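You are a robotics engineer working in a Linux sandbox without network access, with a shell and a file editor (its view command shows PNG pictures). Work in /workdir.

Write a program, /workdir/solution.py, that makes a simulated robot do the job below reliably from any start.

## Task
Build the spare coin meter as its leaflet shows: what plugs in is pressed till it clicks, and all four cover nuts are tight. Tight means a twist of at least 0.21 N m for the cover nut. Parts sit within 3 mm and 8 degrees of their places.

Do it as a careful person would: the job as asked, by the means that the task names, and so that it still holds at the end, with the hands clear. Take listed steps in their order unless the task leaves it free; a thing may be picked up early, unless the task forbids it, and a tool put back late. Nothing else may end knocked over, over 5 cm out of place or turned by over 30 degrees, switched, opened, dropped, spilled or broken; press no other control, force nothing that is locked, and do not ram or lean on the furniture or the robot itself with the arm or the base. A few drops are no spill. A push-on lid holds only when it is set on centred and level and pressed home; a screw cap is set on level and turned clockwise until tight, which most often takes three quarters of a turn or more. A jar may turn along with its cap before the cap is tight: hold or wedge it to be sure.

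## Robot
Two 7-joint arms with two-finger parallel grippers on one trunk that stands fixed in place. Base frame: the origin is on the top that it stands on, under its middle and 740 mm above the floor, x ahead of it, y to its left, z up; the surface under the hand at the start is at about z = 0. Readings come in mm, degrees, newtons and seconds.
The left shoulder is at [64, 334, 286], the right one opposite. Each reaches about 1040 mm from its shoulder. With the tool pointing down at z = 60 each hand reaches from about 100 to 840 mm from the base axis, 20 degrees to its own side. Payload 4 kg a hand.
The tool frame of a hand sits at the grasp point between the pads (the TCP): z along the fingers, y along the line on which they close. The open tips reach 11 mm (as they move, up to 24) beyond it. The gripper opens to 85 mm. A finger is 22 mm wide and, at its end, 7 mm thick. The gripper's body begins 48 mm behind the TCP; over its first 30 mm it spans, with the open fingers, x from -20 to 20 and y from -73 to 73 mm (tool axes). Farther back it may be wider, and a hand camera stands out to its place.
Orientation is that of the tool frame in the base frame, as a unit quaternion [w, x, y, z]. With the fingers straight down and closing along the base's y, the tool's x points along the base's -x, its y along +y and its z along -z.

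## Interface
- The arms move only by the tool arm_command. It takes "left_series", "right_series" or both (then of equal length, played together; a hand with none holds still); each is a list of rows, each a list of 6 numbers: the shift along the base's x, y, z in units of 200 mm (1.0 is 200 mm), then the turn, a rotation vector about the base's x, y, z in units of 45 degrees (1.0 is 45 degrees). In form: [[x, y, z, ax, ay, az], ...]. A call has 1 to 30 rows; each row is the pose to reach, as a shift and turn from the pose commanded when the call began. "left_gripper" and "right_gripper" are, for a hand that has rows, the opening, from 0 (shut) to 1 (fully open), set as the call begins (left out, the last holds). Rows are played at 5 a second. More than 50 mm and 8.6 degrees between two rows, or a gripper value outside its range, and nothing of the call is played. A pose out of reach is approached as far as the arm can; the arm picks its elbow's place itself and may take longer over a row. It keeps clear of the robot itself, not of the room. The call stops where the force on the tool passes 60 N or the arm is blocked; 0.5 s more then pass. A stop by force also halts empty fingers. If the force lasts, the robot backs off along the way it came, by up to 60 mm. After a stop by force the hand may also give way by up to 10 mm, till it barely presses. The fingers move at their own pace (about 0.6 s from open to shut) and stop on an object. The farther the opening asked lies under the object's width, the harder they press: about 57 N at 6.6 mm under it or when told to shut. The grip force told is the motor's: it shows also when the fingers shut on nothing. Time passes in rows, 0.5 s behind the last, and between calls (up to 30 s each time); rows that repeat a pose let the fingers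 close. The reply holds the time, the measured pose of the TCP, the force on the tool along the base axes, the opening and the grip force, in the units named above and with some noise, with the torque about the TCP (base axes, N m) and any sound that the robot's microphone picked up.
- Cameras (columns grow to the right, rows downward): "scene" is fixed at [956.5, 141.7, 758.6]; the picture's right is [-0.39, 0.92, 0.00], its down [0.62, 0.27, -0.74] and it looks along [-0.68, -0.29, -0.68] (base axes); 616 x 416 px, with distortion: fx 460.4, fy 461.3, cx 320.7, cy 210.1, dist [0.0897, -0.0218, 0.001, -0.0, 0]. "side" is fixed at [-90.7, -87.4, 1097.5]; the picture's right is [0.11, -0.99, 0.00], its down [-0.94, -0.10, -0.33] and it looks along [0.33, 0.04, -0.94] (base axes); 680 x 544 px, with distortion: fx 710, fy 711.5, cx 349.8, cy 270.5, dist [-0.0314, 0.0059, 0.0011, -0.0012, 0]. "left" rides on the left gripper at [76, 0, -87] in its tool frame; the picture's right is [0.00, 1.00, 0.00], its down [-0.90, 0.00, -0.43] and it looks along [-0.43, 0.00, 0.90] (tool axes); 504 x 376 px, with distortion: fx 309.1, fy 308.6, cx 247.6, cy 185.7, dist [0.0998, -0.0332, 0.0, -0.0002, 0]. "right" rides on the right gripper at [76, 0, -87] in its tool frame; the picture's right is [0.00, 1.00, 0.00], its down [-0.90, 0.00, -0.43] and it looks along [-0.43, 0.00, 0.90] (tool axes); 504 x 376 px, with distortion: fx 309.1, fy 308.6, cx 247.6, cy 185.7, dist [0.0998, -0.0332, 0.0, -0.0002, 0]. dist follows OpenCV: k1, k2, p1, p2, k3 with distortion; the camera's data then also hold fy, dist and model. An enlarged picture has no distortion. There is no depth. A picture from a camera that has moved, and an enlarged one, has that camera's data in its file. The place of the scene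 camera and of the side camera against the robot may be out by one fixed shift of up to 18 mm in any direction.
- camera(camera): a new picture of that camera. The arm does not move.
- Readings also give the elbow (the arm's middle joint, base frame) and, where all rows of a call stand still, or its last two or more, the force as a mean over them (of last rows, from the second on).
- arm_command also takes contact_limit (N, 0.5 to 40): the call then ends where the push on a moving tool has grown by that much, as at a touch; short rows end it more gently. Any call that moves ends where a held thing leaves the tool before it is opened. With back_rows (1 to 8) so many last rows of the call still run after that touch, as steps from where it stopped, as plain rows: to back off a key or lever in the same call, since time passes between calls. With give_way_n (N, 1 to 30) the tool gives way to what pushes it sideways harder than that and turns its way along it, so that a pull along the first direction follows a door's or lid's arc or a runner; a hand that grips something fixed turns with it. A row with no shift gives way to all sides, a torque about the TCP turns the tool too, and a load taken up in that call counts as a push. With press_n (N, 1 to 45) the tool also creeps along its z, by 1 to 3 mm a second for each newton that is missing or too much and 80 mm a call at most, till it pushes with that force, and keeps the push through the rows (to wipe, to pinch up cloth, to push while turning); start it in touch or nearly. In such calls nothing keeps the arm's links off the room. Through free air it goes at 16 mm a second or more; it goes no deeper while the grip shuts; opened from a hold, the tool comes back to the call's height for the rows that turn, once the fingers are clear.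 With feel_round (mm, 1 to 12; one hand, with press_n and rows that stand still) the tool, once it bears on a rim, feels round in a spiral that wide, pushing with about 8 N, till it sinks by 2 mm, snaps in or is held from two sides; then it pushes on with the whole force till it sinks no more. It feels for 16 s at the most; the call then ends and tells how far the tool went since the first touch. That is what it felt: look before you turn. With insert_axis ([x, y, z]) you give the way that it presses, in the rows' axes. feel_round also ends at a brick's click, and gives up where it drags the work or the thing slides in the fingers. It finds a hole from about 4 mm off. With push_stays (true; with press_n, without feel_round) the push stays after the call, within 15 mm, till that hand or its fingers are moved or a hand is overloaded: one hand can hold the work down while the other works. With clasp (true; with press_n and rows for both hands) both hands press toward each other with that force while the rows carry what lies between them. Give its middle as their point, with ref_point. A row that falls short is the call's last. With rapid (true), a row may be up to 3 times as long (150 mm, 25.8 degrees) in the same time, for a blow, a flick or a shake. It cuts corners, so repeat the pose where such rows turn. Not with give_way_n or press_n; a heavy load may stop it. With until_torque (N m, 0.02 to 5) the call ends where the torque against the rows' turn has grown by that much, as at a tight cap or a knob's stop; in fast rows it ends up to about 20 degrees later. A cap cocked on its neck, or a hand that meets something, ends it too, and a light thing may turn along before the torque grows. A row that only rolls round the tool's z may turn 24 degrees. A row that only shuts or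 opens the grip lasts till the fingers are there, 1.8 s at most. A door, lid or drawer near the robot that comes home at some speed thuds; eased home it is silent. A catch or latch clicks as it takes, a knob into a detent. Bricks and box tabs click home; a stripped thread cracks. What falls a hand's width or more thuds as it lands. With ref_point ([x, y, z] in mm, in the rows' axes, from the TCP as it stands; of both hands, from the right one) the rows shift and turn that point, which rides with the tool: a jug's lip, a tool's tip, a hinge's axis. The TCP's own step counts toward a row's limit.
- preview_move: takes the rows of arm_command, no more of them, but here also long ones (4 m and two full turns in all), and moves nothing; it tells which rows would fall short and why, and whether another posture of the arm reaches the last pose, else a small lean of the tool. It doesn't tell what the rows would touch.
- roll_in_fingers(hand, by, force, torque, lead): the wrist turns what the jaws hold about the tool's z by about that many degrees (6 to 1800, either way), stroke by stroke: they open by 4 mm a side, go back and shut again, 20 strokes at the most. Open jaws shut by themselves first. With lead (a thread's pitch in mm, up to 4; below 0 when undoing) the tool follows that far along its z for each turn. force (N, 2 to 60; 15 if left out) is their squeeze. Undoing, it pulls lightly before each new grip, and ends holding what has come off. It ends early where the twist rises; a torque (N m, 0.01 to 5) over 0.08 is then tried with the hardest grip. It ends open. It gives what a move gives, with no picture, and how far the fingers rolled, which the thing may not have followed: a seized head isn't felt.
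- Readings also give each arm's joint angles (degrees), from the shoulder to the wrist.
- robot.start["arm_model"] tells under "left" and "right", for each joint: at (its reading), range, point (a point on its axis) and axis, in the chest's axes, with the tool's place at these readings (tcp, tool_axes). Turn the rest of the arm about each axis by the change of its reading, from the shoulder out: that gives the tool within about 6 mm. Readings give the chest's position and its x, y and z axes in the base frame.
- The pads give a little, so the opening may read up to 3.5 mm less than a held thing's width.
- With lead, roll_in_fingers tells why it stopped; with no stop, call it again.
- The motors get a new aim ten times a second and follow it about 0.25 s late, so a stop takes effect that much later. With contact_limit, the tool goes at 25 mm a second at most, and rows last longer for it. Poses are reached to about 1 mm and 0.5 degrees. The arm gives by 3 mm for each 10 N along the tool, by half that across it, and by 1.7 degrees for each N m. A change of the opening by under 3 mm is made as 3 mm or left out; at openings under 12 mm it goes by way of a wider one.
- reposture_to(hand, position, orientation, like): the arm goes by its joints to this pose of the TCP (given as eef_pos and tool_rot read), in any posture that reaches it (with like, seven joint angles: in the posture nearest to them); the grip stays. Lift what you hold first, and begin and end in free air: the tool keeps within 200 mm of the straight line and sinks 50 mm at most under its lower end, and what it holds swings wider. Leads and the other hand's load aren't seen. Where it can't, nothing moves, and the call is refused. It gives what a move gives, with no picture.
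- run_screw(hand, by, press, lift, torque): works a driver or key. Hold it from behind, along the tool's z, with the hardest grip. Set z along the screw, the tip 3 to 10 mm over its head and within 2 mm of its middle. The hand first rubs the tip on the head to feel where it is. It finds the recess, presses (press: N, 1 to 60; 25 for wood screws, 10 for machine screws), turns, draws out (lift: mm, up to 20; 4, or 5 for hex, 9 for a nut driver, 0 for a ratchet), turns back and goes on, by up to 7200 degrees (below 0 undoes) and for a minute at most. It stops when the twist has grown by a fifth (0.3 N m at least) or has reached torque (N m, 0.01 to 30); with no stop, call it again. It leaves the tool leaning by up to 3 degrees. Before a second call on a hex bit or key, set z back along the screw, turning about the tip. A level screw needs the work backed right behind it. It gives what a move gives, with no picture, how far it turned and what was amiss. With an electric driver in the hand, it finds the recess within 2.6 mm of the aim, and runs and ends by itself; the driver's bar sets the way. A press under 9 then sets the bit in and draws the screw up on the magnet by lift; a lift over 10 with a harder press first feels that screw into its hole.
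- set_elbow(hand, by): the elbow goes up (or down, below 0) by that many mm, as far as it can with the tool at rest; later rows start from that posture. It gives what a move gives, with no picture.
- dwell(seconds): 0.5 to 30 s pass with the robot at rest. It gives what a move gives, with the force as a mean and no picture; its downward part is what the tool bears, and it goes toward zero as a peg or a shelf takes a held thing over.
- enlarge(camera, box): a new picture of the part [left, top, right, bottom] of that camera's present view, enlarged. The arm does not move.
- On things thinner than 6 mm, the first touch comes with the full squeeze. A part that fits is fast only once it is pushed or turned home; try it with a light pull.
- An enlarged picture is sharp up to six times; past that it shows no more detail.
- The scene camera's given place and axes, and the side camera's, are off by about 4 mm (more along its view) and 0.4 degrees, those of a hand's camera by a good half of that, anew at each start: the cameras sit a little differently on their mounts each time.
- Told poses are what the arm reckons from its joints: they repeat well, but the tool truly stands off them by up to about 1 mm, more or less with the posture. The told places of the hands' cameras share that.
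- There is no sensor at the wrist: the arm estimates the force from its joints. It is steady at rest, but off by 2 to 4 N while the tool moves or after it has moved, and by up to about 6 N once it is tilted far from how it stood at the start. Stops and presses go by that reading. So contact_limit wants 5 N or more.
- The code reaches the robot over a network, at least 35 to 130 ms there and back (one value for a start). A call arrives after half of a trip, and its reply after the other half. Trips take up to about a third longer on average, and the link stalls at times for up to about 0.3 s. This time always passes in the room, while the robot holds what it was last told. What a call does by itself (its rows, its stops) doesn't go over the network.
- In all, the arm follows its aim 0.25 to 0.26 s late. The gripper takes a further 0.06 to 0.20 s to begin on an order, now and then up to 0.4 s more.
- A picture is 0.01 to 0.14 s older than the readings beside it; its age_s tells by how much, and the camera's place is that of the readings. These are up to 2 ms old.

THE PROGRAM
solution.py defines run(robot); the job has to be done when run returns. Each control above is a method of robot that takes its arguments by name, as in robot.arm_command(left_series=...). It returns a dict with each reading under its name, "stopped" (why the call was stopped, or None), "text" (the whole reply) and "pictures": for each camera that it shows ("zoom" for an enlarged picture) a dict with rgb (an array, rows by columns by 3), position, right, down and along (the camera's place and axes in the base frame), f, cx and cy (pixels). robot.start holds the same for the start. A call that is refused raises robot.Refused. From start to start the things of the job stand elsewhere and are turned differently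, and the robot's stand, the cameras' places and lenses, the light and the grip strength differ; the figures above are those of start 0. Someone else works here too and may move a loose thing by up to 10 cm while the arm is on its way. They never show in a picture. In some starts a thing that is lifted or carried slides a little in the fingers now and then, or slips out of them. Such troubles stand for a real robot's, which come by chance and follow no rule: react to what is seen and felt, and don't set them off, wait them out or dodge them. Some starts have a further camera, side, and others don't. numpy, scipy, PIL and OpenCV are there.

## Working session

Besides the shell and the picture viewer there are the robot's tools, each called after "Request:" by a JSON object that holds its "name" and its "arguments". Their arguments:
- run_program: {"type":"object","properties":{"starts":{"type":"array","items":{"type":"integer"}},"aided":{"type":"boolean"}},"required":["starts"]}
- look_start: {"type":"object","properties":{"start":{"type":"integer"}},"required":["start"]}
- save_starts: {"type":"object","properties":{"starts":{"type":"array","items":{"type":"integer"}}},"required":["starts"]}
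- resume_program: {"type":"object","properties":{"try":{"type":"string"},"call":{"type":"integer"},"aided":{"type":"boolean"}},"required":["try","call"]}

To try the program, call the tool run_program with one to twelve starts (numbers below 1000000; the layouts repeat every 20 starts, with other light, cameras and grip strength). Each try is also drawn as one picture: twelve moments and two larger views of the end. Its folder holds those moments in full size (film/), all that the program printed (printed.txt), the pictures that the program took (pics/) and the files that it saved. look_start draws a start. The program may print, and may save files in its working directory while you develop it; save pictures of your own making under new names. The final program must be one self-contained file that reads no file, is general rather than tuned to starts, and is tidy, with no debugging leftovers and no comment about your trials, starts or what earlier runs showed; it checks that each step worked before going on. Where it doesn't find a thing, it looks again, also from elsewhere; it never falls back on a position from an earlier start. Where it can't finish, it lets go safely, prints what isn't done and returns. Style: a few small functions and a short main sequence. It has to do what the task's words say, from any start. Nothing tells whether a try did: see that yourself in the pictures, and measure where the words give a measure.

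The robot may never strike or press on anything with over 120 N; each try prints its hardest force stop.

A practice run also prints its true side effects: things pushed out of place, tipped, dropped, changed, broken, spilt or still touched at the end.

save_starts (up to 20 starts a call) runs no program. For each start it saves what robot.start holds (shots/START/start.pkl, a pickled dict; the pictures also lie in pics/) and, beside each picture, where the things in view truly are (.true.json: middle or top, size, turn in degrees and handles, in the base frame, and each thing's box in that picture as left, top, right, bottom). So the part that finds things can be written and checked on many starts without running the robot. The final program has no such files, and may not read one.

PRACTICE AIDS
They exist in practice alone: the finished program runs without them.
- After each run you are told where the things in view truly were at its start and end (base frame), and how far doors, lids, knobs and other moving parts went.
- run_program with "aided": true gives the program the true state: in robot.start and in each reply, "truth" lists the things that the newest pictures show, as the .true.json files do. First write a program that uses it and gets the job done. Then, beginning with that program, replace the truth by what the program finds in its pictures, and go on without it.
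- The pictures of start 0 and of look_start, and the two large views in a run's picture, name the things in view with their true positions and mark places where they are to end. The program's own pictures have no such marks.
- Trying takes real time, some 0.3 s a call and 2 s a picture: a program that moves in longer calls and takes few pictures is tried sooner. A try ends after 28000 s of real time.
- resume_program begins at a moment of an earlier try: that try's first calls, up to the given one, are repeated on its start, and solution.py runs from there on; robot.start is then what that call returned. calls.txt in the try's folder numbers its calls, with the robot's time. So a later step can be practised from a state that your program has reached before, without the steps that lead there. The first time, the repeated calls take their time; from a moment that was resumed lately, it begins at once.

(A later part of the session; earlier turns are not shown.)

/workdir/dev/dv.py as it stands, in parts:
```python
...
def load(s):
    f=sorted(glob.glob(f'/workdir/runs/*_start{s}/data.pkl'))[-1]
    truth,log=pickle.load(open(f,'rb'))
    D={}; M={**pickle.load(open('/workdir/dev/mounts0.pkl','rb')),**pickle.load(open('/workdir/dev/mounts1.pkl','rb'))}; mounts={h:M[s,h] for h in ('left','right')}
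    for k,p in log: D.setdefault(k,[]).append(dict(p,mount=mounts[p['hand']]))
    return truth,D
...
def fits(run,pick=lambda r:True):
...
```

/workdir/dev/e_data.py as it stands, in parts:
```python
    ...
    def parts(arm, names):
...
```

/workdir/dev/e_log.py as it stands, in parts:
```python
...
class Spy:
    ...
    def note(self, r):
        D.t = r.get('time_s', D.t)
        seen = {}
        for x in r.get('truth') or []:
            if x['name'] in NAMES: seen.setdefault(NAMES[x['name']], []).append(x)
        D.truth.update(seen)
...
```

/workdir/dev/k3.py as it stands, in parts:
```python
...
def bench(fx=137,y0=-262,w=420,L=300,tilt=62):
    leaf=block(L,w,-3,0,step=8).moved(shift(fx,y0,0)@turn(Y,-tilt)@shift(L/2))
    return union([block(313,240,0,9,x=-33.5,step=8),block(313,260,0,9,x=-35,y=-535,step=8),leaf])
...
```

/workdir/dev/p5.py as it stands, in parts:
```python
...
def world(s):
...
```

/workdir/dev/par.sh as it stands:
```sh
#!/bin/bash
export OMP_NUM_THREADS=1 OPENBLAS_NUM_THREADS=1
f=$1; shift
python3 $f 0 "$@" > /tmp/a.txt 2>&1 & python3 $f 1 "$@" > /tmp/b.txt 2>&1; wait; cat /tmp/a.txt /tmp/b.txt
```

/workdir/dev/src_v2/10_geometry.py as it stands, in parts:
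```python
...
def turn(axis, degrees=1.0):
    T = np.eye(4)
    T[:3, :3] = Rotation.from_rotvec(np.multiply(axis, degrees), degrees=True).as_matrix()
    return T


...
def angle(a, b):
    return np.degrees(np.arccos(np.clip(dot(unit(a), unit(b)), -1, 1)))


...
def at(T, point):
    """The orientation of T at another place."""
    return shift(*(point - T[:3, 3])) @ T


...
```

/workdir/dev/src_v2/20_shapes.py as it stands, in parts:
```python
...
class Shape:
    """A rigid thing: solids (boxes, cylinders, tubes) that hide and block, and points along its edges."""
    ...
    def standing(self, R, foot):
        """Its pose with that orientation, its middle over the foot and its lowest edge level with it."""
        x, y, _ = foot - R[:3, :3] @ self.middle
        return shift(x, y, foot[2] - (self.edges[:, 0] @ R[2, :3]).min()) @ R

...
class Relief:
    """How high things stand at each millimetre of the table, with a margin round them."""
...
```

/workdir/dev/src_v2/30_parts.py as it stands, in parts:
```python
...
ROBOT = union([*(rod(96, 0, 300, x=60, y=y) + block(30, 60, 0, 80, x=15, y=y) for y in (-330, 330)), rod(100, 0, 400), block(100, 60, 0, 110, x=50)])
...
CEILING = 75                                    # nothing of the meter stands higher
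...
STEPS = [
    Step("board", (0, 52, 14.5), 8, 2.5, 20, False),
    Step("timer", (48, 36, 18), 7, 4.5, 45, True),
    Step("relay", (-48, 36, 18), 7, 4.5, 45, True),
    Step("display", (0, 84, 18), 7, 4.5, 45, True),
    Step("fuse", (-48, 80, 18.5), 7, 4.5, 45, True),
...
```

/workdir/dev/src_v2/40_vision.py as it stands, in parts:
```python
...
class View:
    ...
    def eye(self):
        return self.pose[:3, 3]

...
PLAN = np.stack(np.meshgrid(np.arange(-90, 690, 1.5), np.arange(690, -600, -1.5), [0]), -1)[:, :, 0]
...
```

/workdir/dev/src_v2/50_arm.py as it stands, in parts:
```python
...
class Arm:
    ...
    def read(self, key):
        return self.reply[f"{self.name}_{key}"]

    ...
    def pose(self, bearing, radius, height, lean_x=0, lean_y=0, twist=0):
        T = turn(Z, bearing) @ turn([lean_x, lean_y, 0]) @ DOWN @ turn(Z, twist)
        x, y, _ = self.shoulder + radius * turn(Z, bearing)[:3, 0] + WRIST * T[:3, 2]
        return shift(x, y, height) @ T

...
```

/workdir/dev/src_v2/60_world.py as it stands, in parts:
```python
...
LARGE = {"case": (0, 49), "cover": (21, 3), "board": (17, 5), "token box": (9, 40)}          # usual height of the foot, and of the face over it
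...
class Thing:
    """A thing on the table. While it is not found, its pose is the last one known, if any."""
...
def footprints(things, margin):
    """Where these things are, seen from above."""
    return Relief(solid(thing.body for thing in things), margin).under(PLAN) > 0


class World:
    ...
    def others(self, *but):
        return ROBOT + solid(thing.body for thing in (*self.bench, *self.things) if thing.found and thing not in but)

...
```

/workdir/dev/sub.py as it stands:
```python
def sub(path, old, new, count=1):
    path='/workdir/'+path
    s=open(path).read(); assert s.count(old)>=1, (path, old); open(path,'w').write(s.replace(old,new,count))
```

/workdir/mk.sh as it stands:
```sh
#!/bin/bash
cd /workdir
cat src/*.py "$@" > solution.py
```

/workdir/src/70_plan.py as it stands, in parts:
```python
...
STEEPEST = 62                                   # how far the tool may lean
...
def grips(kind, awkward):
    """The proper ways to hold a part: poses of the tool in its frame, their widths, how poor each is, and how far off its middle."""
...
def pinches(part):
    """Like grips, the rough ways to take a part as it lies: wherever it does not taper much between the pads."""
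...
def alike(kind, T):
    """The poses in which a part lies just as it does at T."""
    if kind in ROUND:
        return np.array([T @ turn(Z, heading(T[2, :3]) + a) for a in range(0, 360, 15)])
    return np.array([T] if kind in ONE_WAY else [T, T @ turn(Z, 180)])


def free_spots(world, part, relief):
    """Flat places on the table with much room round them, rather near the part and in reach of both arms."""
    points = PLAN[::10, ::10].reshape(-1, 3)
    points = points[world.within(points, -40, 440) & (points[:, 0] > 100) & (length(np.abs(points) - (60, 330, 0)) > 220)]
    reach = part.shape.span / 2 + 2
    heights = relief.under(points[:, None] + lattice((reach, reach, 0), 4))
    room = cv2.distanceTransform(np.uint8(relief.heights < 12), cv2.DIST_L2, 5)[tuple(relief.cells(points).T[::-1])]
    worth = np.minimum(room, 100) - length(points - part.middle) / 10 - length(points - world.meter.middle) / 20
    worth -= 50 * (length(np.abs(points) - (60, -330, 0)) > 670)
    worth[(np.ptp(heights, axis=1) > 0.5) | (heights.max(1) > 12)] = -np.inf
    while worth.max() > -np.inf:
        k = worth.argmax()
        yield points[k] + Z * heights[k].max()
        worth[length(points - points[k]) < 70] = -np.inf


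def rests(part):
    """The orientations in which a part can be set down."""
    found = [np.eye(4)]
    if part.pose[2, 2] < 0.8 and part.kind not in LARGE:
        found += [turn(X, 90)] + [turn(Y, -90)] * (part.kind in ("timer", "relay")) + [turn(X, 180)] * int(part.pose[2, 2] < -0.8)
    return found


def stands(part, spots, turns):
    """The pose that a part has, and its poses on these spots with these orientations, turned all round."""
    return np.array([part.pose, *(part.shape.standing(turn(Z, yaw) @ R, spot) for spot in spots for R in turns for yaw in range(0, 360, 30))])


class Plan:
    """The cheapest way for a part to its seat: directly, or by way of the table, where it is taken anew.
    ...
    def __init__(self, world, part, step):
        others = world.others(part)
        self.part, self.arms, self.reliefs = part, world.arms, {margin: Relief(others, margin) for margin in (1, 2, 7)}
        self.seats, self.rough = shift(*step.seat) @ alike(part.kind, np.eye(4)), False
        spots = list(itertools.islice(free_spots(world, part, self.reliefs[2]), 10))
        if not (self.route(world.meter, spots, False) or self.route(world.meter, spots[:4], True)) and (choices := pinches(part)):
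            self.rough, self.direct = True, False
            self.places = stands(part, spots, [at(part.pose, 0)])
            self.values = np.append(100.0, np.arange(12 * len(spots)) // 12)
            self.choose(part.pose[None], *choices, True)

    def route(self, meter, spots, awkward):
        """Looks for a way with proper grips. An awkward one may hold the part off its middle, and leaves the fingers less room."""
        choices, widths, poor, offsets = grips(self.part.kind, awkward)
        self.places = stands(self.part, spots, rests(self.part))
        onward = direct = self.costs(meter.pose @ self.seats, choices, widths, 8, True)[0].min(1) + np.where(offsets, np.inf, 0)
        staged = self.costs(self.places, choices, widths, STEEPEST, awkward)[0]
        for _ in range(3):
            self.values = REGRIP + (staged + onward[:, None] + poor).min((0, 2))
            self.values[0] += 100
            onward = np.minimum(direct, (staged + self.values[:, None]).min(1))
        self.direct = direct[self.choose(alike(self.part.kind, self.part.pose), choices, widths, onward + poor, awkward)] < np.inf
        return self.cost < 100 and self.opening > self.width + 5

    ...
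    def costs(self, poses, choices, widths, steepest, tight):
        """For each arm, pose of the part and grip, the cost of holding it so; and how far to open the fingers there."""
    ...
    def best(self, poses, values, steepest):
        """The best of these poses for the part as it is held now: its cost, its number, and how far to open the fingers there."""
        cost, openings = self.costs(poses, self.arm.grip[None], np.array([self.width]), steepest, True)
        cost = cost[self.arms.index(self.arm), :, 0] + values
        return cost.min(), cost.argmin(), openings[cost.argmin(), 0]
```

```bash
cd /workdir && cat > dev/st.py <<'EOF'
# load a frozen state offline: w=state(run,call)
exec(open('/workdir/dev/dv.py').read())
class NoRobot: start={'pictures':{'left':None,'right':None}}
def states(run):
    S=[]
    with open(f'/workdir/runs/{run}/states.pkl','rb') as f:
        try:
            while 1: S.append(pickle.load(f))
        except EOFError: pass
    return S
def state(run,call):
    s=[s for s in states(run) if s['calls']==call][0]; w=World(NoRobot())
    def th(kind, pose, found, by, shape):
        t = Thing(kind, pose); t.found, t.seen_by = found, {a.name: a for a in w.arms}.get(by)
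        if shape: t.shape = Shape(**{k:np.asarray(v,float) for k,v in shape.items()})
        return t
    w.meter, w.bench, w.parts = th(*s['meter']), [th(*x) for x in s['bench']], [th(*x) for x in s['parts']]
    for a, x in zip(w.arms, s['arms']):
        a.mount, a.offsets, a.out_of_reach = x; a.room = Relief(ROBOT + w.bench[-1].body, 15, CEILING)
    return w
EOF
cat > /tmp/t.py <<'EOF'
exec(open('/workdir/dev/st.py').read())
w=state('031_start113',692); part=w.parts[0]; step=STEPS[5]
print(part.pose)
p=Plan(w,part,step); print(p.rough,p.cost)
spots=list(itertools.islice(free_spots(w,part,p.reliefs[2]),10)); print(np.array(spots).round())
p.rough=False
for awk in (False,True):
    print(p.route(w.meter,spots,awk),p.cost,p.width,p.opening)
    ch,wd,poor,off=grips('sensor',awk)
    c,o=p.costs(alike('sensor',part.pose),ch,wd,STEEPEST,awk)
    for a,q,g in zip(*np.nonzero(c<np.inf)):
        if a==0 and q==0 and off[g]==0: print(a,q,wd[g],ch[g][:3,2].round(2),ch[g][:3,3].round(1),c[a,q,g].round(1),o[q,g])
im=np.uint8(np.clip(p.reliefs[2].heights*3,0,255))[400:1400,350:1150]
for s in spots: cv2.circle(im,(int(s[0]+50),int(s[1]+500)),5,255)
cv2.imwrite('dev/m.png',im[::-1])
EOF
python3 /tmp/t.py
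```

```text
[[  0.    -0.82   0.57 412.2 ]
 [ -0.    -0.57  -0.82 -93.74]
 [  1.    -0.    -0.    12.38]
 [  0.     0.     0.     1.  ]]
False 17.491296783104165
[[ 225. -180.    9.]
 [ 435. -105.    0.]
 [ 435.  -30.    0.]
 [ 435.   45.    0.]
 [ 390. -225.    9.]
 [ 105. -105.    0.]
 [ 105.   90.    0.]
 [ 240.  -75.    5.]
 [ 270. -240.    9.]
 [ 210.  165.    9.]]
True 17.491296783104165 16 31.0
0 0 16 [-0.98  0.    0.17] [18.5 -0.  14.7] 1.7 31.0
0 0 16 [-0.98  0.    0.17] [27.3 -0.  13.2] 1.7 31.0
0 0 16 [-0.98  0.    0.17] [18.5 -0.  14.7] 1.8 31.0
0 0 16 [-0.98  0.    0.17] [27.3 -0.  13.2] 1.8 31.0
0 0 16 [-1.  0.  0.] [18.8 -0.  18. ] 1.7 31.0
0 0 16 [-1.  0.  0.] [21.8 -0.  18. ] 1.7 31.0
0 0 16 [-1.  0.  0.] [24.8 -0.  18. ] 1.7 31.0
0 0 16 [-1.  0.  0.] [27.8 -0.  18. ] 1.7 31.0
0 0 16 [-1.  0.  0.] [18.8 -0.  18. ] 1.7 31.0
0 0 16 [-1.  0.  0.] [21.8 -0.  18. ] 1.7 31.0
0 0 16 [-1.  0.  0.] [24.8 -0.  18. ] 1.7 31.0
0 0 16 [-1.  0.  0.] [27.8 -0.  18. ] 1.7 31.0
0 0 16 [-0.98 -0.   -0.17] [18.5  0.  21.3] 1.8 31.0
0 0 16 [-0.98 -0.   -0.17] [21.4  0.  21.8] 1.8 31.0
0 0 16 [-0.98 -0.   -0.17] [24.4  0.  22.3] 1.8 31.0
0 0 16 [-0.98 -0.   -0.17] [27.3  0.  22.8] 1.8 31.0
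0 0 16 [-0.98 -0.   -0.17] [18.5  0.  21.3] 1.7 31.0
0 0 16 [-0.98 -0.   -0.17] [21.4  0.  21.8] 1.7 31.0
0 0 16 [-0.98 -0.   -0.17] [24.4  0.  22.3] 1.7 31.0
0 0 16 [-0.98 -0.   -0.17] [27.3  0.  22.8] 1.7 31.0
0 0 16 [-0.94 -0.   -0.34] [17.6  0.  24.4] 2.0 31.0
0 0 16 [-0.94 -0.   -0.34] [20.5  0.  25.4] 2.0 31.0
0 0 16 [-0.94 -0.   -0.34] [23.3  0.  26.5] 2.0 31.0
0 0 16 [-0.94 -0.   -0.34] [26.1  0.  27.5] 2.0 31.0
0 0 16 [-0.94 -0.   -0.34] [17.6  0.  24.4] 1.8 31.0
0 0 16 [-0.94 -0.   -0.34] [20.5  0.  25.4] 1.8 31.0
0 0 16 [-0.94 -0.   -0.34] [23.3  0.  26.5] 1.8 31.0
0 0 16 [-0.94 -0.   -0.34] [26.1  0.  27.5] 1.8 31.0
0 0 16 [-0.87 -0.   -0.5 ] [24.   0.  31.9] 2.4 31.0
0 0 28 [-0.98 -0.17  0.  ] [23.8  4.2 14.2] 1.3 43.0
0 0 28 [-1. -0.  0.] [21.1  0.  14.2] 1.3 43.0
0 0 28 [-1. -0.  0.] [24.1  0.  14.2] 1.3 43.0
0 0 28 [-0.98  0.17 -0.  ] [17.8 -3.1 14.2] 1.5 43.0
0 0 28 [-0.98  0.17 -0.  ] [20.8 -3.7 14.2] 1.5 43.0
0 0 28 [-0.98  0.17 -0.  ] [23.8 -4.2 14.2] 1.5 43.0
True 17.491296783104165 16 31.0
0 0 16 [-0.94  0.    0.34] [26.1 -0.   8.5] 1.9 31.0
0 0 16 [-0.94  0.    0.34] [26.1 -0.   8.5] 2.0 31.0
0 0 16 [-0.98  0.    0.17] [18.5 -0.  14.7] 1.7 31.0
0 0 16 [-0.98  0.    0.17] [24.4 -0.  13.7] 1.7 31.0
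0 0 16 [-0.98  0.    0.17] [27.3 -0.  13.2] 1.7 31.0
0 0 16 [-0.98  0.    0.17] [30.3 -0.  12.7] 1.7 31.0
0 0 16 [-0.98  0.    0.17] [18.5 -0.  14.7] 1.8 31.0
0 0 16 [-0.98  0.    0.17] [24.4 -0.  13.7] 1.8 31.0
0 0 16 [-0.98  0.    0.17] [27.3 -0.  13.2] 1.8 31.0
0 0 16 [-0.98  0.    0.17] [30.3 -0.  12.7] 1.8 31.0
0 0 16 [-1.  0.  0.] [18.8 -0.  18. ] 1.7 31.0
0 0 16 [-1.  0.  0.] [21.8 -0.  18. ] 1.7 31.0
0 0 16 [-1.  0.  0.] [24.8 -0.  18. ] 1.7 31.0
0 0 16 [-1.  0.  0.] [27.8 -0.  18. ] 1.7 31.0
0 0 16 [-1.  0.  0.] [30.8 -0.  18. ] 1.7 31.0
0 0 16 [-1.  0.  0.] [18.8 -0.  18. ] 1.7 31.0
0 0 16 [-1.  0.  0.] [21.8 -0.  18. ] 1.7 31.0
0 0 16 [-1.  0.  0.] [24.8 -0.  18. ] 1.7 31.0
0 0 16 [-1.  0.  0.] [27.8 -0.  18. ] 1.7 31.0
0 0 16 [-1.  0.  0.] [30.8 -0.  18. ] 1.7 31.0
0 0 16 [-0.98 -0.   -0.17] [18.5  0.  21.3] 1.8 31.0
0 0 16 [-0.98 -0.   -0.17] [21.4  0.  21.8] 1.8 31.0
0 0 16 [-0.98 -0.   -0.17] [24.4  0.  22.3] 1.8 31.0
0 0 16 [-0.98 -0.   -0.17] [27.3  0.  22.8] 1.8 31.0
0 0 16 [-0.98 -0.   -0.17] [30.3  0.  23.3] 1.8 31.0
0 0 16 [-0.98 -0.   -0.17] [18.5  0.  21.3] 1.7 31.0
0 0 16 [-0.98 -0.   -0.17] [21.4  0.  21.8] 1.7 31.0
0 0 16 [-0.98 -0.   -0.17] [24.4  0.  22.3] 1.7 31.0
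0 0 16 [-0.98 -0.   -0.17] [27.3  0.  22.8] 1.7 31.0
0 0 16 [-0.98 -0.   -0.17] [30.3  0.  23.3] 1.7 31.0
0 0 16 [-0.94 -0.   -0.34] [17.6  0.  24.4] 2.0 31.0
0 0 16 [-0.94 -0.   -0.34] [20.5  0.  25.4] 2.0 31.0
0 0 16 [-0.94 -0.   -0.34] [23.3  0.  26.5] 2.0 31.0
0 0 16 [-0.94 -0.   -0.34] [26.1  0.  27.5] 2.0 31.0
0 0 16 [-0.94 -0.   -0.34] [28.9  0.  28.5] 2.0 31.0
0 0 16 [-0.94 -0.   -0.34] [17.6  0.  24.4] 1.8 31.0
0 0 16 [-0.94 -0.   -0.34] [20.5  0.  25.4] 1.8 31.0
0 0 16 [-0.94 -0.   -0.34] [23.3  0.  26.5] 1.8 31.0
0 0 16 [-0.94 -0.   -0.34] [26.1  0.  27.5] 1.8 31.0
0 0 16 [-0.94 -0.   -0.34] [28.9  0.  28.5] 1.8 31.0
0 0 16 [-0.87 -0.   -0.5 ] [24.   0.  31.9] 2.4 31.0
0 0 16 [-0.87 -0.   -0.5 ] [26.6  0.  33.4] 2.4 31.0
0 0 28 [-0.98 -0.17  0.  ] [23.8  4.2 14.2] 1.3 43.0
0 0 28 [-1. -0.  0.] [18.1  0.  14.2] 1.3 43.0
0 0 28 [-1. -0.  0.] [21.1  0.  14.2] 1.3 43.0
0 0 28 [-1. -0.  0.] [24.1  0.  14.2] 1.3 43.0
0 0 28 [-0.98  0.17 -0.  ] [17.8 -3.1 14.2] 1.5 43.0
0 0 28 [-0.98  0.17 -0.  ] [20.8 -3.7 14.2] 1.5 43.0
0 0 28 [-0.98  0.17 -0.  ] [23.8 -4.2 14.2] 1.5 43.0
```

```bash
cd /workdir && cat > /tmp/t.py <<'EOF'
exec(open('/workdir/dev/st.py').read())
w=state('031_start113',692); part=w.parts[0]; step=STEPS[5]
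r=fits('031_start113',lambda r:r['k']==3)[0]
part.note(r['pose'],w.arms[0])
print(part.pose)
p=Plan(w,part,step); print(p.rough,p.cost)
spots=list(itertools.islice(free_spots(w,part,p.reliefs[2]),10)); print(np.array(spots).round())
p.rough=False
for awk in (False,True):
    print(p.route(w.meter,spots,awk),p.cost,p.width,p.opening, p.values.round(0).reshape(-1)[1:].reshape(10,-1,12).min(2))
EOF
python3 /tmp/t.py
```

```text
[[  0.    -0.81   0.59 413.28]
 [ -0.01  -0.59  -0.81 -92.99]
 [  1.    -0.01  -0.01  12.71]
 [  0.     0.     0.     1.  ]]
True 2.8919067157310065
[[ 225. -180.    9.]
 [ 435. -105.    0.]
 [ 435.  -30.    0.]
 [ 435.   45.    0.]
 [ 390. -225.    9.]
 [ 105. -105.    0.]
 [ 105.   90.    0.]
 [ 240.  -75.    5.]
 [ 270. -240.    9.]
 [ 210.  165.    9.]]
False inf 28 0.0 [[ 9. 22.]
 [ 9. 24.]
 [ 9. 25.]
 [ 9. 24.]
 [ 9. 22.]
 [18. 32.]
 [19. 32.]
 [ 9. 33.]
 [10. 27.]
 [ 9. 21.]]
True 16.035106229461803 16 31.0 [[ 9. 21.]
 [ 9. 23.]
 [ 9. 22.]
 [ 9. 23.]
 [ 9. 21.]
 [18. 25.]
 [18. 23.]
 [ 9. 24.]
 [10. 25.]
 [ 9. 21.]]
```

```bash
cd /workdir && python3 - <<'EOF'
exec(open('/workdir/dev/sub.py').read())
sub('src/70_plan.py','''for a in range(0, 360, 15)])''','''for a in range(-90, 270, 15)])''')
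sub('src/70_plan.py','''    """The orientations in which a part can be set down."""
    found = [np.eye(4)]
    if part.pose[2, 2] < 0.8 and part.kind not in LARGE:
        found += [turn(X, 90)] + [turn(Y, -90)] * (part.kind in ("timer", "relay")) + [turn(X, 180)] * int(part.pose[2, 2] < -0.8)
    return found


def stands(part, spots, turns):
    """The pose that a part has, and its poses on these spots with these orientations, turned all round."""
    return np.array([part.pose, *(part.shape.standing(turn(Z, yaw) @ R, spot) for spot in spots for R in turns for yaw in range(0, 360, 30))])
''','''    """The orientations in which a part can be set down: as it lies, upright, and on a side between the two."""
    turns = [np.eye(4)]
    if part.pose[2, 2] < 0.8 and part.kind not in LARGE:
        turns += [turn(X, 90)] + [turn(Y, -90)] * (part.kind in ("timer", "relay"))
    return [at(part.pose, 0), *(R for R in turns if angle(alike(part.kind, part.pose)[:, 2, :3], R[2, :3]).min() > 5)]


def stands(part, spots):
    """The pose that a part has, and all the poses in which it can be set down on these spots."""
    turns = [turn(Z, yaw) @ R for R in rests(part) for yaw in range(0, 360, 30)]
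    return np.array([part.pose, *(part.shape.standing(R, spot) for spot in spots for R in turns)])
''')
sub('src/70_plan.py','''        others = world.others(part)
        self.part,''','''        others, part.pose = world.others(part), alike(part.kind, part.pose)[0]
        self.part,''')
sub('src/70_plan.py','''spots[:4], True)) and (choices := pinches(part)):
            self.rough, self.direct = True, False
            self.places = stands(part, spots, [at(part.pose, 0)])
            self.values = np.append(100.0, np.arange(12 * len(spots)) // 12)
''','''spots[:5], True)) and (choices := pinches(part)):
            self.rough, self.direct = True, False
            self.values[1:] = np.minimum(self.values[1:], 50) + angle(self.places[1:, 2, :3], part.pose[2, :3])
''')
sub('src/70_plan.py','''stands(self.part, spots, rests(self.part))''','''stands(self.part, spots)''')
sub('src/70_plan.py','''    points = PLAN[::10, ::10].reshape(-1, 3)
''','''    points = PLAN[::10, ::10][~footprints([world.meter], 0)[::10, ::10]]
''')
EOF
cat > /tmp/t.py <<'EOF'
exec(open('/workdir/dev/st.py').read())
for call,k in ((692,3),(665,1)):
  w=state('031_start113',call); part=w.parts[0]; step=STEPS[5]
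  r=fits('031_start113',lambda r:r['k']==k)[0]
  part.note(r['pose'],w.arms[0])
  for i in range(4):
    t=time.time(); p=Plan(w,part,step); print(p.rough,p.direct,p.cost,p.width,p.opening,time.time()-t)
    if p.direct: break
    p.arm.grip=p.grip
    c,k,o=p.best(p.places,np.minimum(p.values,200),66); part.note(p.places[k],p.arm); print(c,k,part.middle,part.pose[2,:3])
EOF
python3 /tmp/t.py; cat dev/p10.py; cat dev/awk_ids.txt | wc -w
```

```text
False False 23.27540069130946 16 31.0 4.194415092468262
21.299053387986945 326 [ 255.   -435.     14.15] [ 1.   -0.01 -0.01]
False False 15.167852884316808 16 31.0 3.2058231830596924
11.174322789733218 193 [435.  -30.   14.2] [0. 0. 1.]
False True 3.0313123440454 16 31.0 1.386582374572754
False False 25.725254005367976 28 43.0 3.1427509784698486
21.360183161536813 191 [ 375.   -225.     22.92] [ 1.    0.   -0.01]
False False 14.129500282422915 16 31.0 3.0628628730773926
11.074048379541368 310 [210.   165.    23.11] [0. 0. 1.]
False True 3.08146242424953 16 31.0 1.615793228149414
# closed loop with my physics for rough pinches
exec(open('/workdir/dev/mj2.py').read())
ids=[int(x) for x in ARGS[1:]]; rng=np.random.default_rng(0)
for i in ids[int(ARGS[0])::2]:
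    s,n,P,f=D[i]; w,part,step=stage(s,n); part.note(P); line=''; t0=time.time()
    for k in range(5):
        p=Plan(w,part,step); others=w.others(part)
        if p.cost==np.inf: line+=' !!NOGRIP'; break
        if not p.rough: line+=f' ok{p.cost:.0f}'; break
        T=p.pose@p.grip; res,Q=try_pinch(others,part.shape,part.pose,T,p.opening,rng)
        line+=f' [{p.cost:.0f} lean{angle(T[:3,2],-Z):.0f} w{p.width}+{p.opening-p.width:.0f} {res}]'
        if res=='held':
            p.arm.grip=p.grip; c,k,o=p.best(p.places,p.values,66)
            if c==np.inf: line+=' !!NOPLACE'; break
            R=p.places[k]@inverse(part.pose)@Q; foot=carry(p.places[k],part.shape.middle); foot[2]=p.reliefs[2].under(foot)+1
            Q=drop(others,part.shape,part.shape.standing(at(R,0),foot),np.zeros(3),rng)
        part.note(Q)
    else: line+=' !!LOOP'
    print(i,s%20,step.kind,line,f'{time.time()-t0:.0f}s',flush=True)
116
```

```bash
cd /workdir && time dev/par.sh dev/p5.py 10
```

```text
0: boa R0 tim R8>50 R0 rel R20>20 R30>60 R0 dis L40>50 R0>[6] fus AWK4 R0>0 R30>60 R0>[4]>(c7) sen R31>60 R0 chu R0 tok R0 cov L0 nut R0 nut R1 nut L30>30 L0 nut L30>30 L0 mou R37>37 R30 cap R28>32 R2 [2.  8.8]
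2: boa R1 tim R20>20 L60>30 L50>40 L0 rel R60(s4)>30 R0 dis R31>30 R50>40 R0>[6] fus R30>60 R0>[4]>(c7) sen L28(s3)>60 L0 chu R21 tok R0 cov L0 nut L2>2 L18 nut R1 nut L1 nut L30>30 L0 mou L0 cap L1 [1.9 5.3]
4: boa R1 tim L0 rel R0 dis R29>60 R0>[6] fus L10>10 L40>50 L0>[4]>(c6) sen R40>50 R0 chu R0 tok R1 cov L0 nut L1 nut R0 nut L20>21 L1 nut R14>20 R0 mou L0 cap L0 [1.1 2.8]
6: boa L3 tim R5>20 R50>40 R0 rel R1>1 R30>60 R0 dis L30>60 L0>[6] fus R0>0 R30>60 R0>[6] sen R3>3 R43>50 R0 chu R0 tok R1 cov L0 nut R12>5 R45 nut L21>19 L1 nut L20>20 L0 nut L41>39 L1 mou L0 cap L1 [1.9 5.4]
8: boa L1 tim R0 rel R29>60 R0 dis R50>40 R0>[6] fus R51>40 R0>[4]>(c7) sen R39>50 R0 chu R0 tok R1 cov L0 nut L0>0 R0 nut R1 nut L31>29 L1 nut L22>18 L2 mou R28>28 R42 cap L1 [1.4 3.9]
10: boa L1 tim R30[6]>60 R0 rel R30>60 R0 dis R50>40 R0>[4]>(c7) fus R0>0 L30>60 L0>[4]>(c6) sen R5>20 R30>60 R0 chu R0 tok R2 cov L1 nut R5>5 R15 nut R1 nut L31>29 L1 nut L10>3 L17 mou L0 cap R1 [ 2.1 14.5]
12: boa L0 tim R9>9 R29>60 R0 rel L39>50 R0 dis R10>10 R50>40 R0>[6] fus L0>0 L30>60 R0>[4]>(c6) sen R30>30 R40>50 R0 chu R0 tok R1 cov L0 nut R3>3 R57 nut R1 nut L40>40 L0 nut L40>40 L0 mou L0 cap L0 [1.8 5.1]
14: boa R2 tim R10>10 R40>50 R0 rel R16>30 R40>50 R0 dis L30>60 L0>[6] fus R5[9]>10 R40>50 R0>[4]>(c7) sen R0 chu R0 tok R1 cov L0 nut L0 nut R1 nut L0 nut L20>20 L0 mou R1 cap L1 [1.7 5.3]
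16: boa R1 tim R39>50 R0 rel R30>60 R0 dis R50>40 R0>[6] fus R31>60 L0>[4]>(c6) sen R28>60 R0 chu R0 tok R2 cov L0 nut L0 nut R1 nut L30>30 L0 nut R15>15 R15 mou R25>25 L25 cap L1 [1.5 3.9]
18: boa R1 tim R29>60 R0 rel L25>60 L0 dis R48>40 R0>[6] fus R20>20 R40>50 R0>[4]>(c7) sen R4>10 R40>50 R0 chu R0 tok R0 cov L0 nut R1 nut R0 nut R1(s3) nut L31>29 L1 mou L0 cap L1 [1.8 5.4]
1: boa R1 tim R0 rel R0 dis R31>31 R41>50 L0>[6] fus R0>0 L30>60 L0>[4]>(c6) sen R1 chu R1 tok L1 cov L0 nut R1 nut R2 nut L20>20 L0 nut L40>39 L1 mou L1 cap L2 [1.4 3.4]
3: boa L3 tim R0 rel R0 dis L30>60 L0>[4]>(c6) fus R0>[4]>(c7) sen R30>60 R0 chu R30>60 R0 tok L2 cov L1 nut L20>20 L40 nut L21>19 L1 nut L39>39 L1 nut L1 mou L0 cap L0 [1.3 3.2]
5: boa R0 tim R1[9]>1 L40>50 L0 rel R1>1 L39>50 L0 dis R10>10 R50>40 R0>[6] fus R40>50 R0>[4]>(c6) sen L29>60 L0 chu R0 tok R2 cov L0 nut R7>6 R14 nut R4 nut L22>18 L2 nut R1(s4) mou L8>50 L0 cap L1 [1.6 3.9]
7: boa R10 tim L1 rel R30>60 R30>60 R0 dis R30>60 R0>[6] fus R50>40 R0>[4]>(c6) sen R41>50 R0 chu R0 tok R0 cov L1 nut L0 nut R0 nut L30>30 L0 nut L30>30 R0 mou R34>34 R17 cap L1 [1.6 6. ]
9: boa R0 tim L0 rel R29>60 R0 dis R0>[6] fus L0>0 R30>60 R0>[6] sen R41>50 R0 chu R0 tok R0 cov L1 nut L0 nut R1 nut L21>21 L1 nut R2>2 R52 mou R28[9]>28 R42 cap L1 [1.4 4.2]
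11: boa R1 tim R10>10 R40>50 R0 rel R29>60 R0 dis L0>[6] fus R9>9 R49>40 R0>[4]>(c7) sen L34(s4)>60 L0 chu R0 tok R0 cov L0 nut R1>50 L0 nut R0 nut R0 nut L40>40 L0 mou L0 cap L0 [1.4 3.6]
13: boa R1 tim L0 rel R29>60 R0 dis R30>60 R0>[6] fus L51>40 L0>[4]>(c6) sen R2>2 R29>60 R0 chu R0 tok R1 cov L0 nut L21>30 L0 nut R1 nut R0 nut L40>39 L1 mou L0 cap L30>30 L0 [1.2 3.9]
15: boa R0 tim R40>50 R0 rel R30>60 R0 dis R50>40 R0>[6] fus R0>[4]>(c6) sen R41>50 R0 chu R0 tok R0 cov L1 nut L1 nut R0 nut R0 nut L31>29 L1 mou L0 cap L1 [1.4 4.1]
17: boa R0 tim R30>60 R0 rel L30(s3)>60 L0 dis R40>50 R0>[6] fus R1>[4]>(c6) sen R1>1 R41>50 R0 chu R0 tok R1 cov L0 nut L0 nut R0 nut R1 nut L40>40 L0 mou R2 cap L1 [1.5 4.2]
19: boa L1 tim R1 rel R0[6]>0 L40>50 L0 dis L29>60 L0>[6] fus R5>10 L28>60 L0>[4]>(c6) sen R1>1 L41>50 L0 chu R0 tok L1 cov L0 nut R0 nut L21>19 L1 nut L21>19 L1 nut L1 mou L1>20 L0 cap L1 [1.7 4.7]
real	7m7.343s
user	11m57.066s
sys	0m32.446s
```

```bash
cd /workdir && echo "LIMIT=7000" > dev/e_opt.py && ./mk.sh dev/e_log.py dev/e_opt.py && python3 -c "import ast;ast.parse(open('solution.py').read())"; (nohup top -b -d 120 -n 40 -w 120 > /tmp/top.txt 2>&1 &) ; sleep 1; echo ok
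```

```text
ok
```

Request:
{"name": "run_program", "arguments": {"starts": [100,103]}}

```text
start 100: the program ran to its end; ended at 2457 s after 1212 calls; force stops 0; side effects: none; picture: runs/032_start100/film.png
truly, at the start (base frame, mm): spare meter case middle [308.0, 1.0, 34.0], turned -89.0 degrees; circuit board middle [411.0, -228.0, 43.0], turned -90.0 degrees; coin chute middle [362.0, -335.0, 28.0], turned 13.0 degrees; token box middle [312.0, -208.0, 29.0], turned -90.0 degrees; meter cover middle [353.0, 260.0, 32.0], turned -90.0 degrees; relay middle [239.0, -198.0, 21.0], turned -23.0 degrees; timer module middle [486.0, -339.0, 14.0], turned -104.0 degrees; display module middle [218.0, -398.0, 20.0], turned -170.0 degrees; meter fuse middle [253.0, -129.0, 9.0], turned 72.0 degrees; coin sensor middle [376.0, -372.0, 17.0], turned 1.0 degrees; cover nut middle [-4.0, 250.0, 7.0], turned -128.0 degrees; cover nut middle [71.0, 230.0, 7.0], turned 3.0 degrees; cover nut middle [183.0, 216.0, 16.0], turned -136.0 degrees; cover nut middle [208.0, 154.0, 16.0], turned -136.0 degrees; start button cap middle [112.0, -196.0, 8.0], turned -55.0 degrees; coin mouthpiece middle [156.0, -346.0, 16.0], turned -36.0 degrees
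truly, at the end (base frame, mm): spare meter case middle [309.0, 1.0, 34.0], turned -88.0 degrees; circuit board middle [360.0, 2.0, 40.0], turned -89.0 degrees; coin chute middle [279.0, 50.0, 25.0], turned 91.0 degrees; token box middle [230.0, -2.0, 26.0], turned -88.0 degrees; meter cover middle [310.0, 0.0, 61.0], turned -88.0 degrees; relay middle [343.0, 49.0, 33.0], turned -89.0 degrees; timer module middle [345.0, -46.0, 33.0], turned -89.0 degrees; display module middle [392.0, 3.0, 33.0], turned 91.0 degrees; meter fuse middle [387.0, 50.0, 32.0], turned 55.0 degrees; coin sensor middle [281.0, -22.0, 21.0], turned -89.0 degrees; cover nut middle [408.0, -84.0, 61.0], turned -71.0 degrees; cover nut middle [214.0, -89.0, 61.0], turned 44.0 degrees; cover nut middle [403.0, 90.0, 61.0], turned 173.0 degrees; cover nut middle [209.0, 85.0, 61.0], turned -158.0 degrees; start button cap middle [391.0, -48.0, 64.0], turned -5.0 degrees; coin mouthpiece middle [280.0, 49.0, 58.0], turned 91.0 degrees
5 v1
[  2367 c1145 r3978] PRESS mouthpiece feel 0 proud -0.1 [ 0.   0.4 -0.1] [-0.1 -0.1  0. ] 
[  2371 c1147 r3987] LET GO opening 37 lean 0 ('mouthpiece', array([280.3,  49.3,  56.9]))
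[  2372 c1148 r3988]     arm_ r  [278.1  46.  113.4] F [3.3, -1.2, -2.1] w 0.0 41.6 []
[  2376 c1152 r3991]     settled [-0.1  0.2  0.2] [ 0.3 -0.2 -0. ] [57.7, 32.9, -2.9, 105.5, 2.4, 41.4, 29.4]
[  2378 c1153 r3996]     arm_ r {'press_n': 10} [280.3  49.3  91.3] F [3.7, -1.1, 11.6] w 0.0 40.8 []
[  2381 c1154 r4006]     arm_ r {'press_n': 45} [279.4  50.6  89.1] F [3.8, -1.1, 43.3] w 0.0 41.2 ['heard: snap']
[  2382 c1155 r4012]     arm_ r {'press_n': 5} [279.2  48.9  89.5] F [6.0, 2.5, 6.3] w 0.0 40.4 []
[  2383 c1156 r4014] PUSH_HOME mouthpiece True
[  2383 c1156 r4014] ===== cap 14
[  2383 c1156 r4014] PICK cap right [ 116.7 -184.8   29. ] direct False lean 29 cost 13.8 width 24 opening 39 strain 0.2
[  2389 c1161 r4020] confirm cap [-0.2 -0.5 -0. ] [ 0. -0. -0.] #127 share 0.65 n 54 v1
[  2393 c1163 r4024]     arm_ r  [ 115.5 -185.3   28.9] F [3.8, -0.9, 0.1] w 24.0 51.2 []
[  2404 c1169 r4039]     arm_ r {'press_n': 8} [ 326.3 -166.1   37.7] F [2.2, -1.4, 8.6] w 24.0 50.6 []
[  2407 c1171 r4042] LET GO opening 39 lean 29 ('cap', array([ 314.8, -164.8,   15.7]))
[  2407 c1171 r4042] ===== cap 14
[  2417 c1183 r4054] examine cap right [-0.3  0.8  0.5] [  -2.4    7.2 -142.7]  #128 share 0.58 n 147 v3
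[  2417 c1183 r4055] PICK cap right [ 316.5 -166.    35.2] direct True lean 6 cost 3.3 width 24 opening 39 strain 0.4
[  2426 c1188 r4062] confirm cap [-0.3 -0.1 -0. ] [-0. -0. -0.] #129 share 0.61 n 43 v1
[  2430 c1190 r4065]     arm_ r  [ 316.1 -165.8   35.7] F [3.7, 0.9, -0.7] w 24.0 51.3 []
[  2436 c1195 r4075] sight [-0.4  2.1  0. ] [-0. -0. -0.] #130 share 0.49 n 269 v1
[  2440 c1200 r4080] sight [ 0.  -0.   0.1] [-0. -0. -0.] #131 share 0.44 n 380 v2
[  2440 c1201 r4081] hold [ 0.  -0.   0.9] [-0.  0. -0.] [0.35, 0.55]  #132 share 0.55 n 54 v1
[  2443 c1205 r4086]     settled [-0.2 -0.5 -0.6] [ 0.2  0.2 -0.5] [29.9, 33.7, -14.8, 105.2, 11.8, 42.7, 24.8]
[  2446 c1206 r4101]     arm_ r {'press_n': 45} [391.7 -46.6  78.1] F [4.9, -2.5, 45.7] w 23.5 50.1 ['heard: snap']
[  2448 c1207 r4112]     arm_ r {'press_n': 5} [390.8 -47.3  78.3] F [5.8, 1.3, 5.2] w 23.5 51.1 []
[  2448 c1207 r4112] PRESS cap feel 0 proud -4.4 [-0.6 -0.3 -4.4] [-0.1 -1.4 -0.1] heard: snap
[  2452 c1209 r4117] LET GO opening 39 lean 1 ('cap', array([391.4, -47. ,  57.7]))
[  2457 c1212 r4121] END

start 103: the program ran to its end; ended at 2452 s after 1218 calls; force stops 0; side effects: none; picture: runs/032_start103/film.png
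truly, at the start (base frame, mm): spare meter case middle [383.0, 145.0, 34.0], turned -93.0 degrees; circuit board middle [461.0, -78.0, 43.0], turned -90.0 degrees; coin chute middle [553.0, -205.0, 12.0], turned -53.0 degrees; token box middle [362.0, -58.0, 29.0], turned -90.0 degrees; meter cover middle [403.0, 410.0, 32.0], turned -90.0 degrees; relay middle [297.0, -25.0, 24.0], turned -90.0 degrees; timer module middle [297.0, -95.0, 24.0], turned -90.0 degrees; display module middle [299.0, -155.0, 20.0], turned -86.0 degrees; meter fuse middle [365.0, -220.0, 23.0], turned -90.0 degrees; coin sensor middle [467.0, -192.0, 17.0], turned 24.0 degrees; cover nut middle [110.0, 402.0, 7.0], turned 14.0 degrees; cover nut middle [285.0, 558.0, 7.0], turned 123.0 degrees; cover nut middle [232.0, 390.0, 16.0], turned -172.0 degrees; cover nut middle [201.0, 331.0, 11.0], turned 39.0 degrees; start button cap middle [182.0, -136.0, 8.0], turned 47.0 degrees; coin mouthpiece middle [214.0, -228.0, 18.0], turned 99.0 degrees
truly, at the end (base frame, mm): spare meter case middle [382.0, 145.0, 34.0], turned -93.0 degrees; circuit board middle [434.0, 143.0, 40.0], turned -93.0 degrees; coin chute middle [357.0, 196.0, 25.0], turned 87.0 degrees; token box middle [304.0, 149.0, 26.0], turned -93.0 degrees; meter cover middle [382.0, 144.0, 61.0], turned -93.0 degrees; relay middle [420.0, 192.0, 33.0], turned -93.0 degrees; timer module middle [416.0, 96.0, 33.0], turned -93.0 degrees; display module middle [466.0, 141.0, 33.0], turned 87.0 degrees; meter fuse middle [464.0, 189.0, 32.0], turned -76.0 degrees; coin sensor middle [353.0, 125.0, 21.0], turned -93.0 degrees; cover nut middle [281.0, 63.0, 61.0], turned -174.0 degrees; cover nut middle [475.0, 54.0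, 61.0], turned 1.0 degrees; cover nut middle [290.0, 237.0, 61.0], turned 78.0 degrees; cover nut middle [484.0, 227.0, 61.0], turned 97.0 degrees; start button cap middle [461.0, 91.0, 64.0], turned 38.0 degrees; coin mouthpiece middle [357.0, 196.0, 58.0], turned 87.0 degrees
0. 0. 0.] #121 share 0.59 n 150 v2
[  2375 c1161 r3857] hold [-0.   0.1 -0.1] [-0. -0.  0.] [0.67, 0.66]  #122 share 0.67 n 205 v1
[  2379 c1165 r3868]     settled [-0.4 -0.3  0.3] [-0.2  0.3  0.4] [-1.5, 28.5, -33.7, 125.6, 28.3, 33.4, 39.7]
[  2382 c1166 r3882]     arm_ l {'press_n': 45} [356.9 196.   78.2] F [-3.4, 1.3, 46.5] w 22.0 46.8 []
[  2384 c1167 r3893]     arm_ l {'press_n': 5} [357.  196.   78.3] F [1.7, -1.7, 6.1] w 22.0 47.2 []
[  2384 c1168 r3894] hold [-0.   0.  -0.1] [-0. -0.  0.] [0.71, 0.7]  #123 share 0.71 n 205 v1
[  2384 c1168 r3894] PRESS mouthpiece feel 0 proud 0.8 [ 0.1 -0.4  0.8] [-0.1  0.1  0.5] 
[  2388 c1170 r3903] LET GO opening 37 lean 0 ('mouthpiece', array([356.9, 195.1,  57.9]))
[  2389 c1171 r3904]     arm_ l  [353.9 197.4 115.9] F [0.9, -2.0, 0.2] w 0.0 38.0 []
[  2390 c1173 r3905]     settled [-0.1  0.3  0.2] [-0.1 -0.1 -0. ] [-2.2, 27.2, -34.7, 125.1, 27.1, 34.8, 40.6]
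[  2393 c1174 r3911]     arm_ l {'press_n': 10} [357.8 195.2  90.7] F [-1.3, -1.0, 9.6] w 0.0 37.3 []
[  2396 c1175 r3921]     arm_ l {'press_n': 45} [356.7 194.9  89.4] F [-2.8, -0.3, 45.4] w 0.0 36.5 ['heard: snap']
[  2397 c1176 r3926]     arm_ l {'press_n': 5} [356.7 195.   89.6] F [3.2, -2.5, 5.5] w 0.0 37.6 []
[  2398 c1177 r3928] PUSH_HOME mouthpiece True
[  2398 c1177 r3928] ===== cap 14
[  2410 c1189 r3941] examine cap left [-0.9 -0.5  1.2] [ -2.6  -1.3 -69.6]  #124 share 0.67 n 169 v3
[  2410 c1189 r3941] PICK cap left [ 182.  -135.4   25.2] direct True lean 1 cost 3.6 width 24 opening 39 strain 0.7
[  2421 c1194 r3949] confirm cap [ 0.1 -0.2 -0. ] [-0. -0.  0.] #125 share 0.75 n 58 v1
[  2425 c1196 r3953]     arm_ l  [ 181.5 -136.2   25.3] F [0.9, -2.6, 1.5] w 23.7 47.1 []
[  2430 c1201 r3961] sight [0.6 1.1 0. ] [-0. -0. -0.] #126 share 0.46 n 214 v1
[  2434 c1206 r3966] sight [ 0.1  0.1 -0.3] [0. 0. 0.] #127 share 0.50 n 495 v2
[  2434 c1207 r3967] hold [-0.  0. -0.] [-0. -0.  0.] [0.51, 0.51]  #128 share 0.51 n 54 v1
[  2438 c1211 r3972]     settled [-0.1 -0.5 -0.2] [-0.1 -0.3 -0.3] [20.9, 36.7, -15.0, 99.3, 12.7, 45.4, -8.3]
[  2441 c1212 r3989]     arm_ l {'press_n': 45} [462.3  90.3  78.1] F [-0.5, 0.4, 44.8] w 23.7 46.8 ['heard: snap']
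[  2442 c1213 r4001]     arm_ l {'press_n': 5} [461.2  90.9  78.3] F [4.3, -2.6, 6.5] w 23.7 47.6 []
[  2442 c1213 r4001] PRESS cap feel 0 proud -2.7 [-0.2 -0.1 -2.7] [-0.2 -0.2 -0.5] heard: snap
[  2446 c1215 r4010] LET GO opening 39 lean 0 ('cap', array([461.5,  90.7,  59.1]))
[  2452 c1218 r4014] END
```

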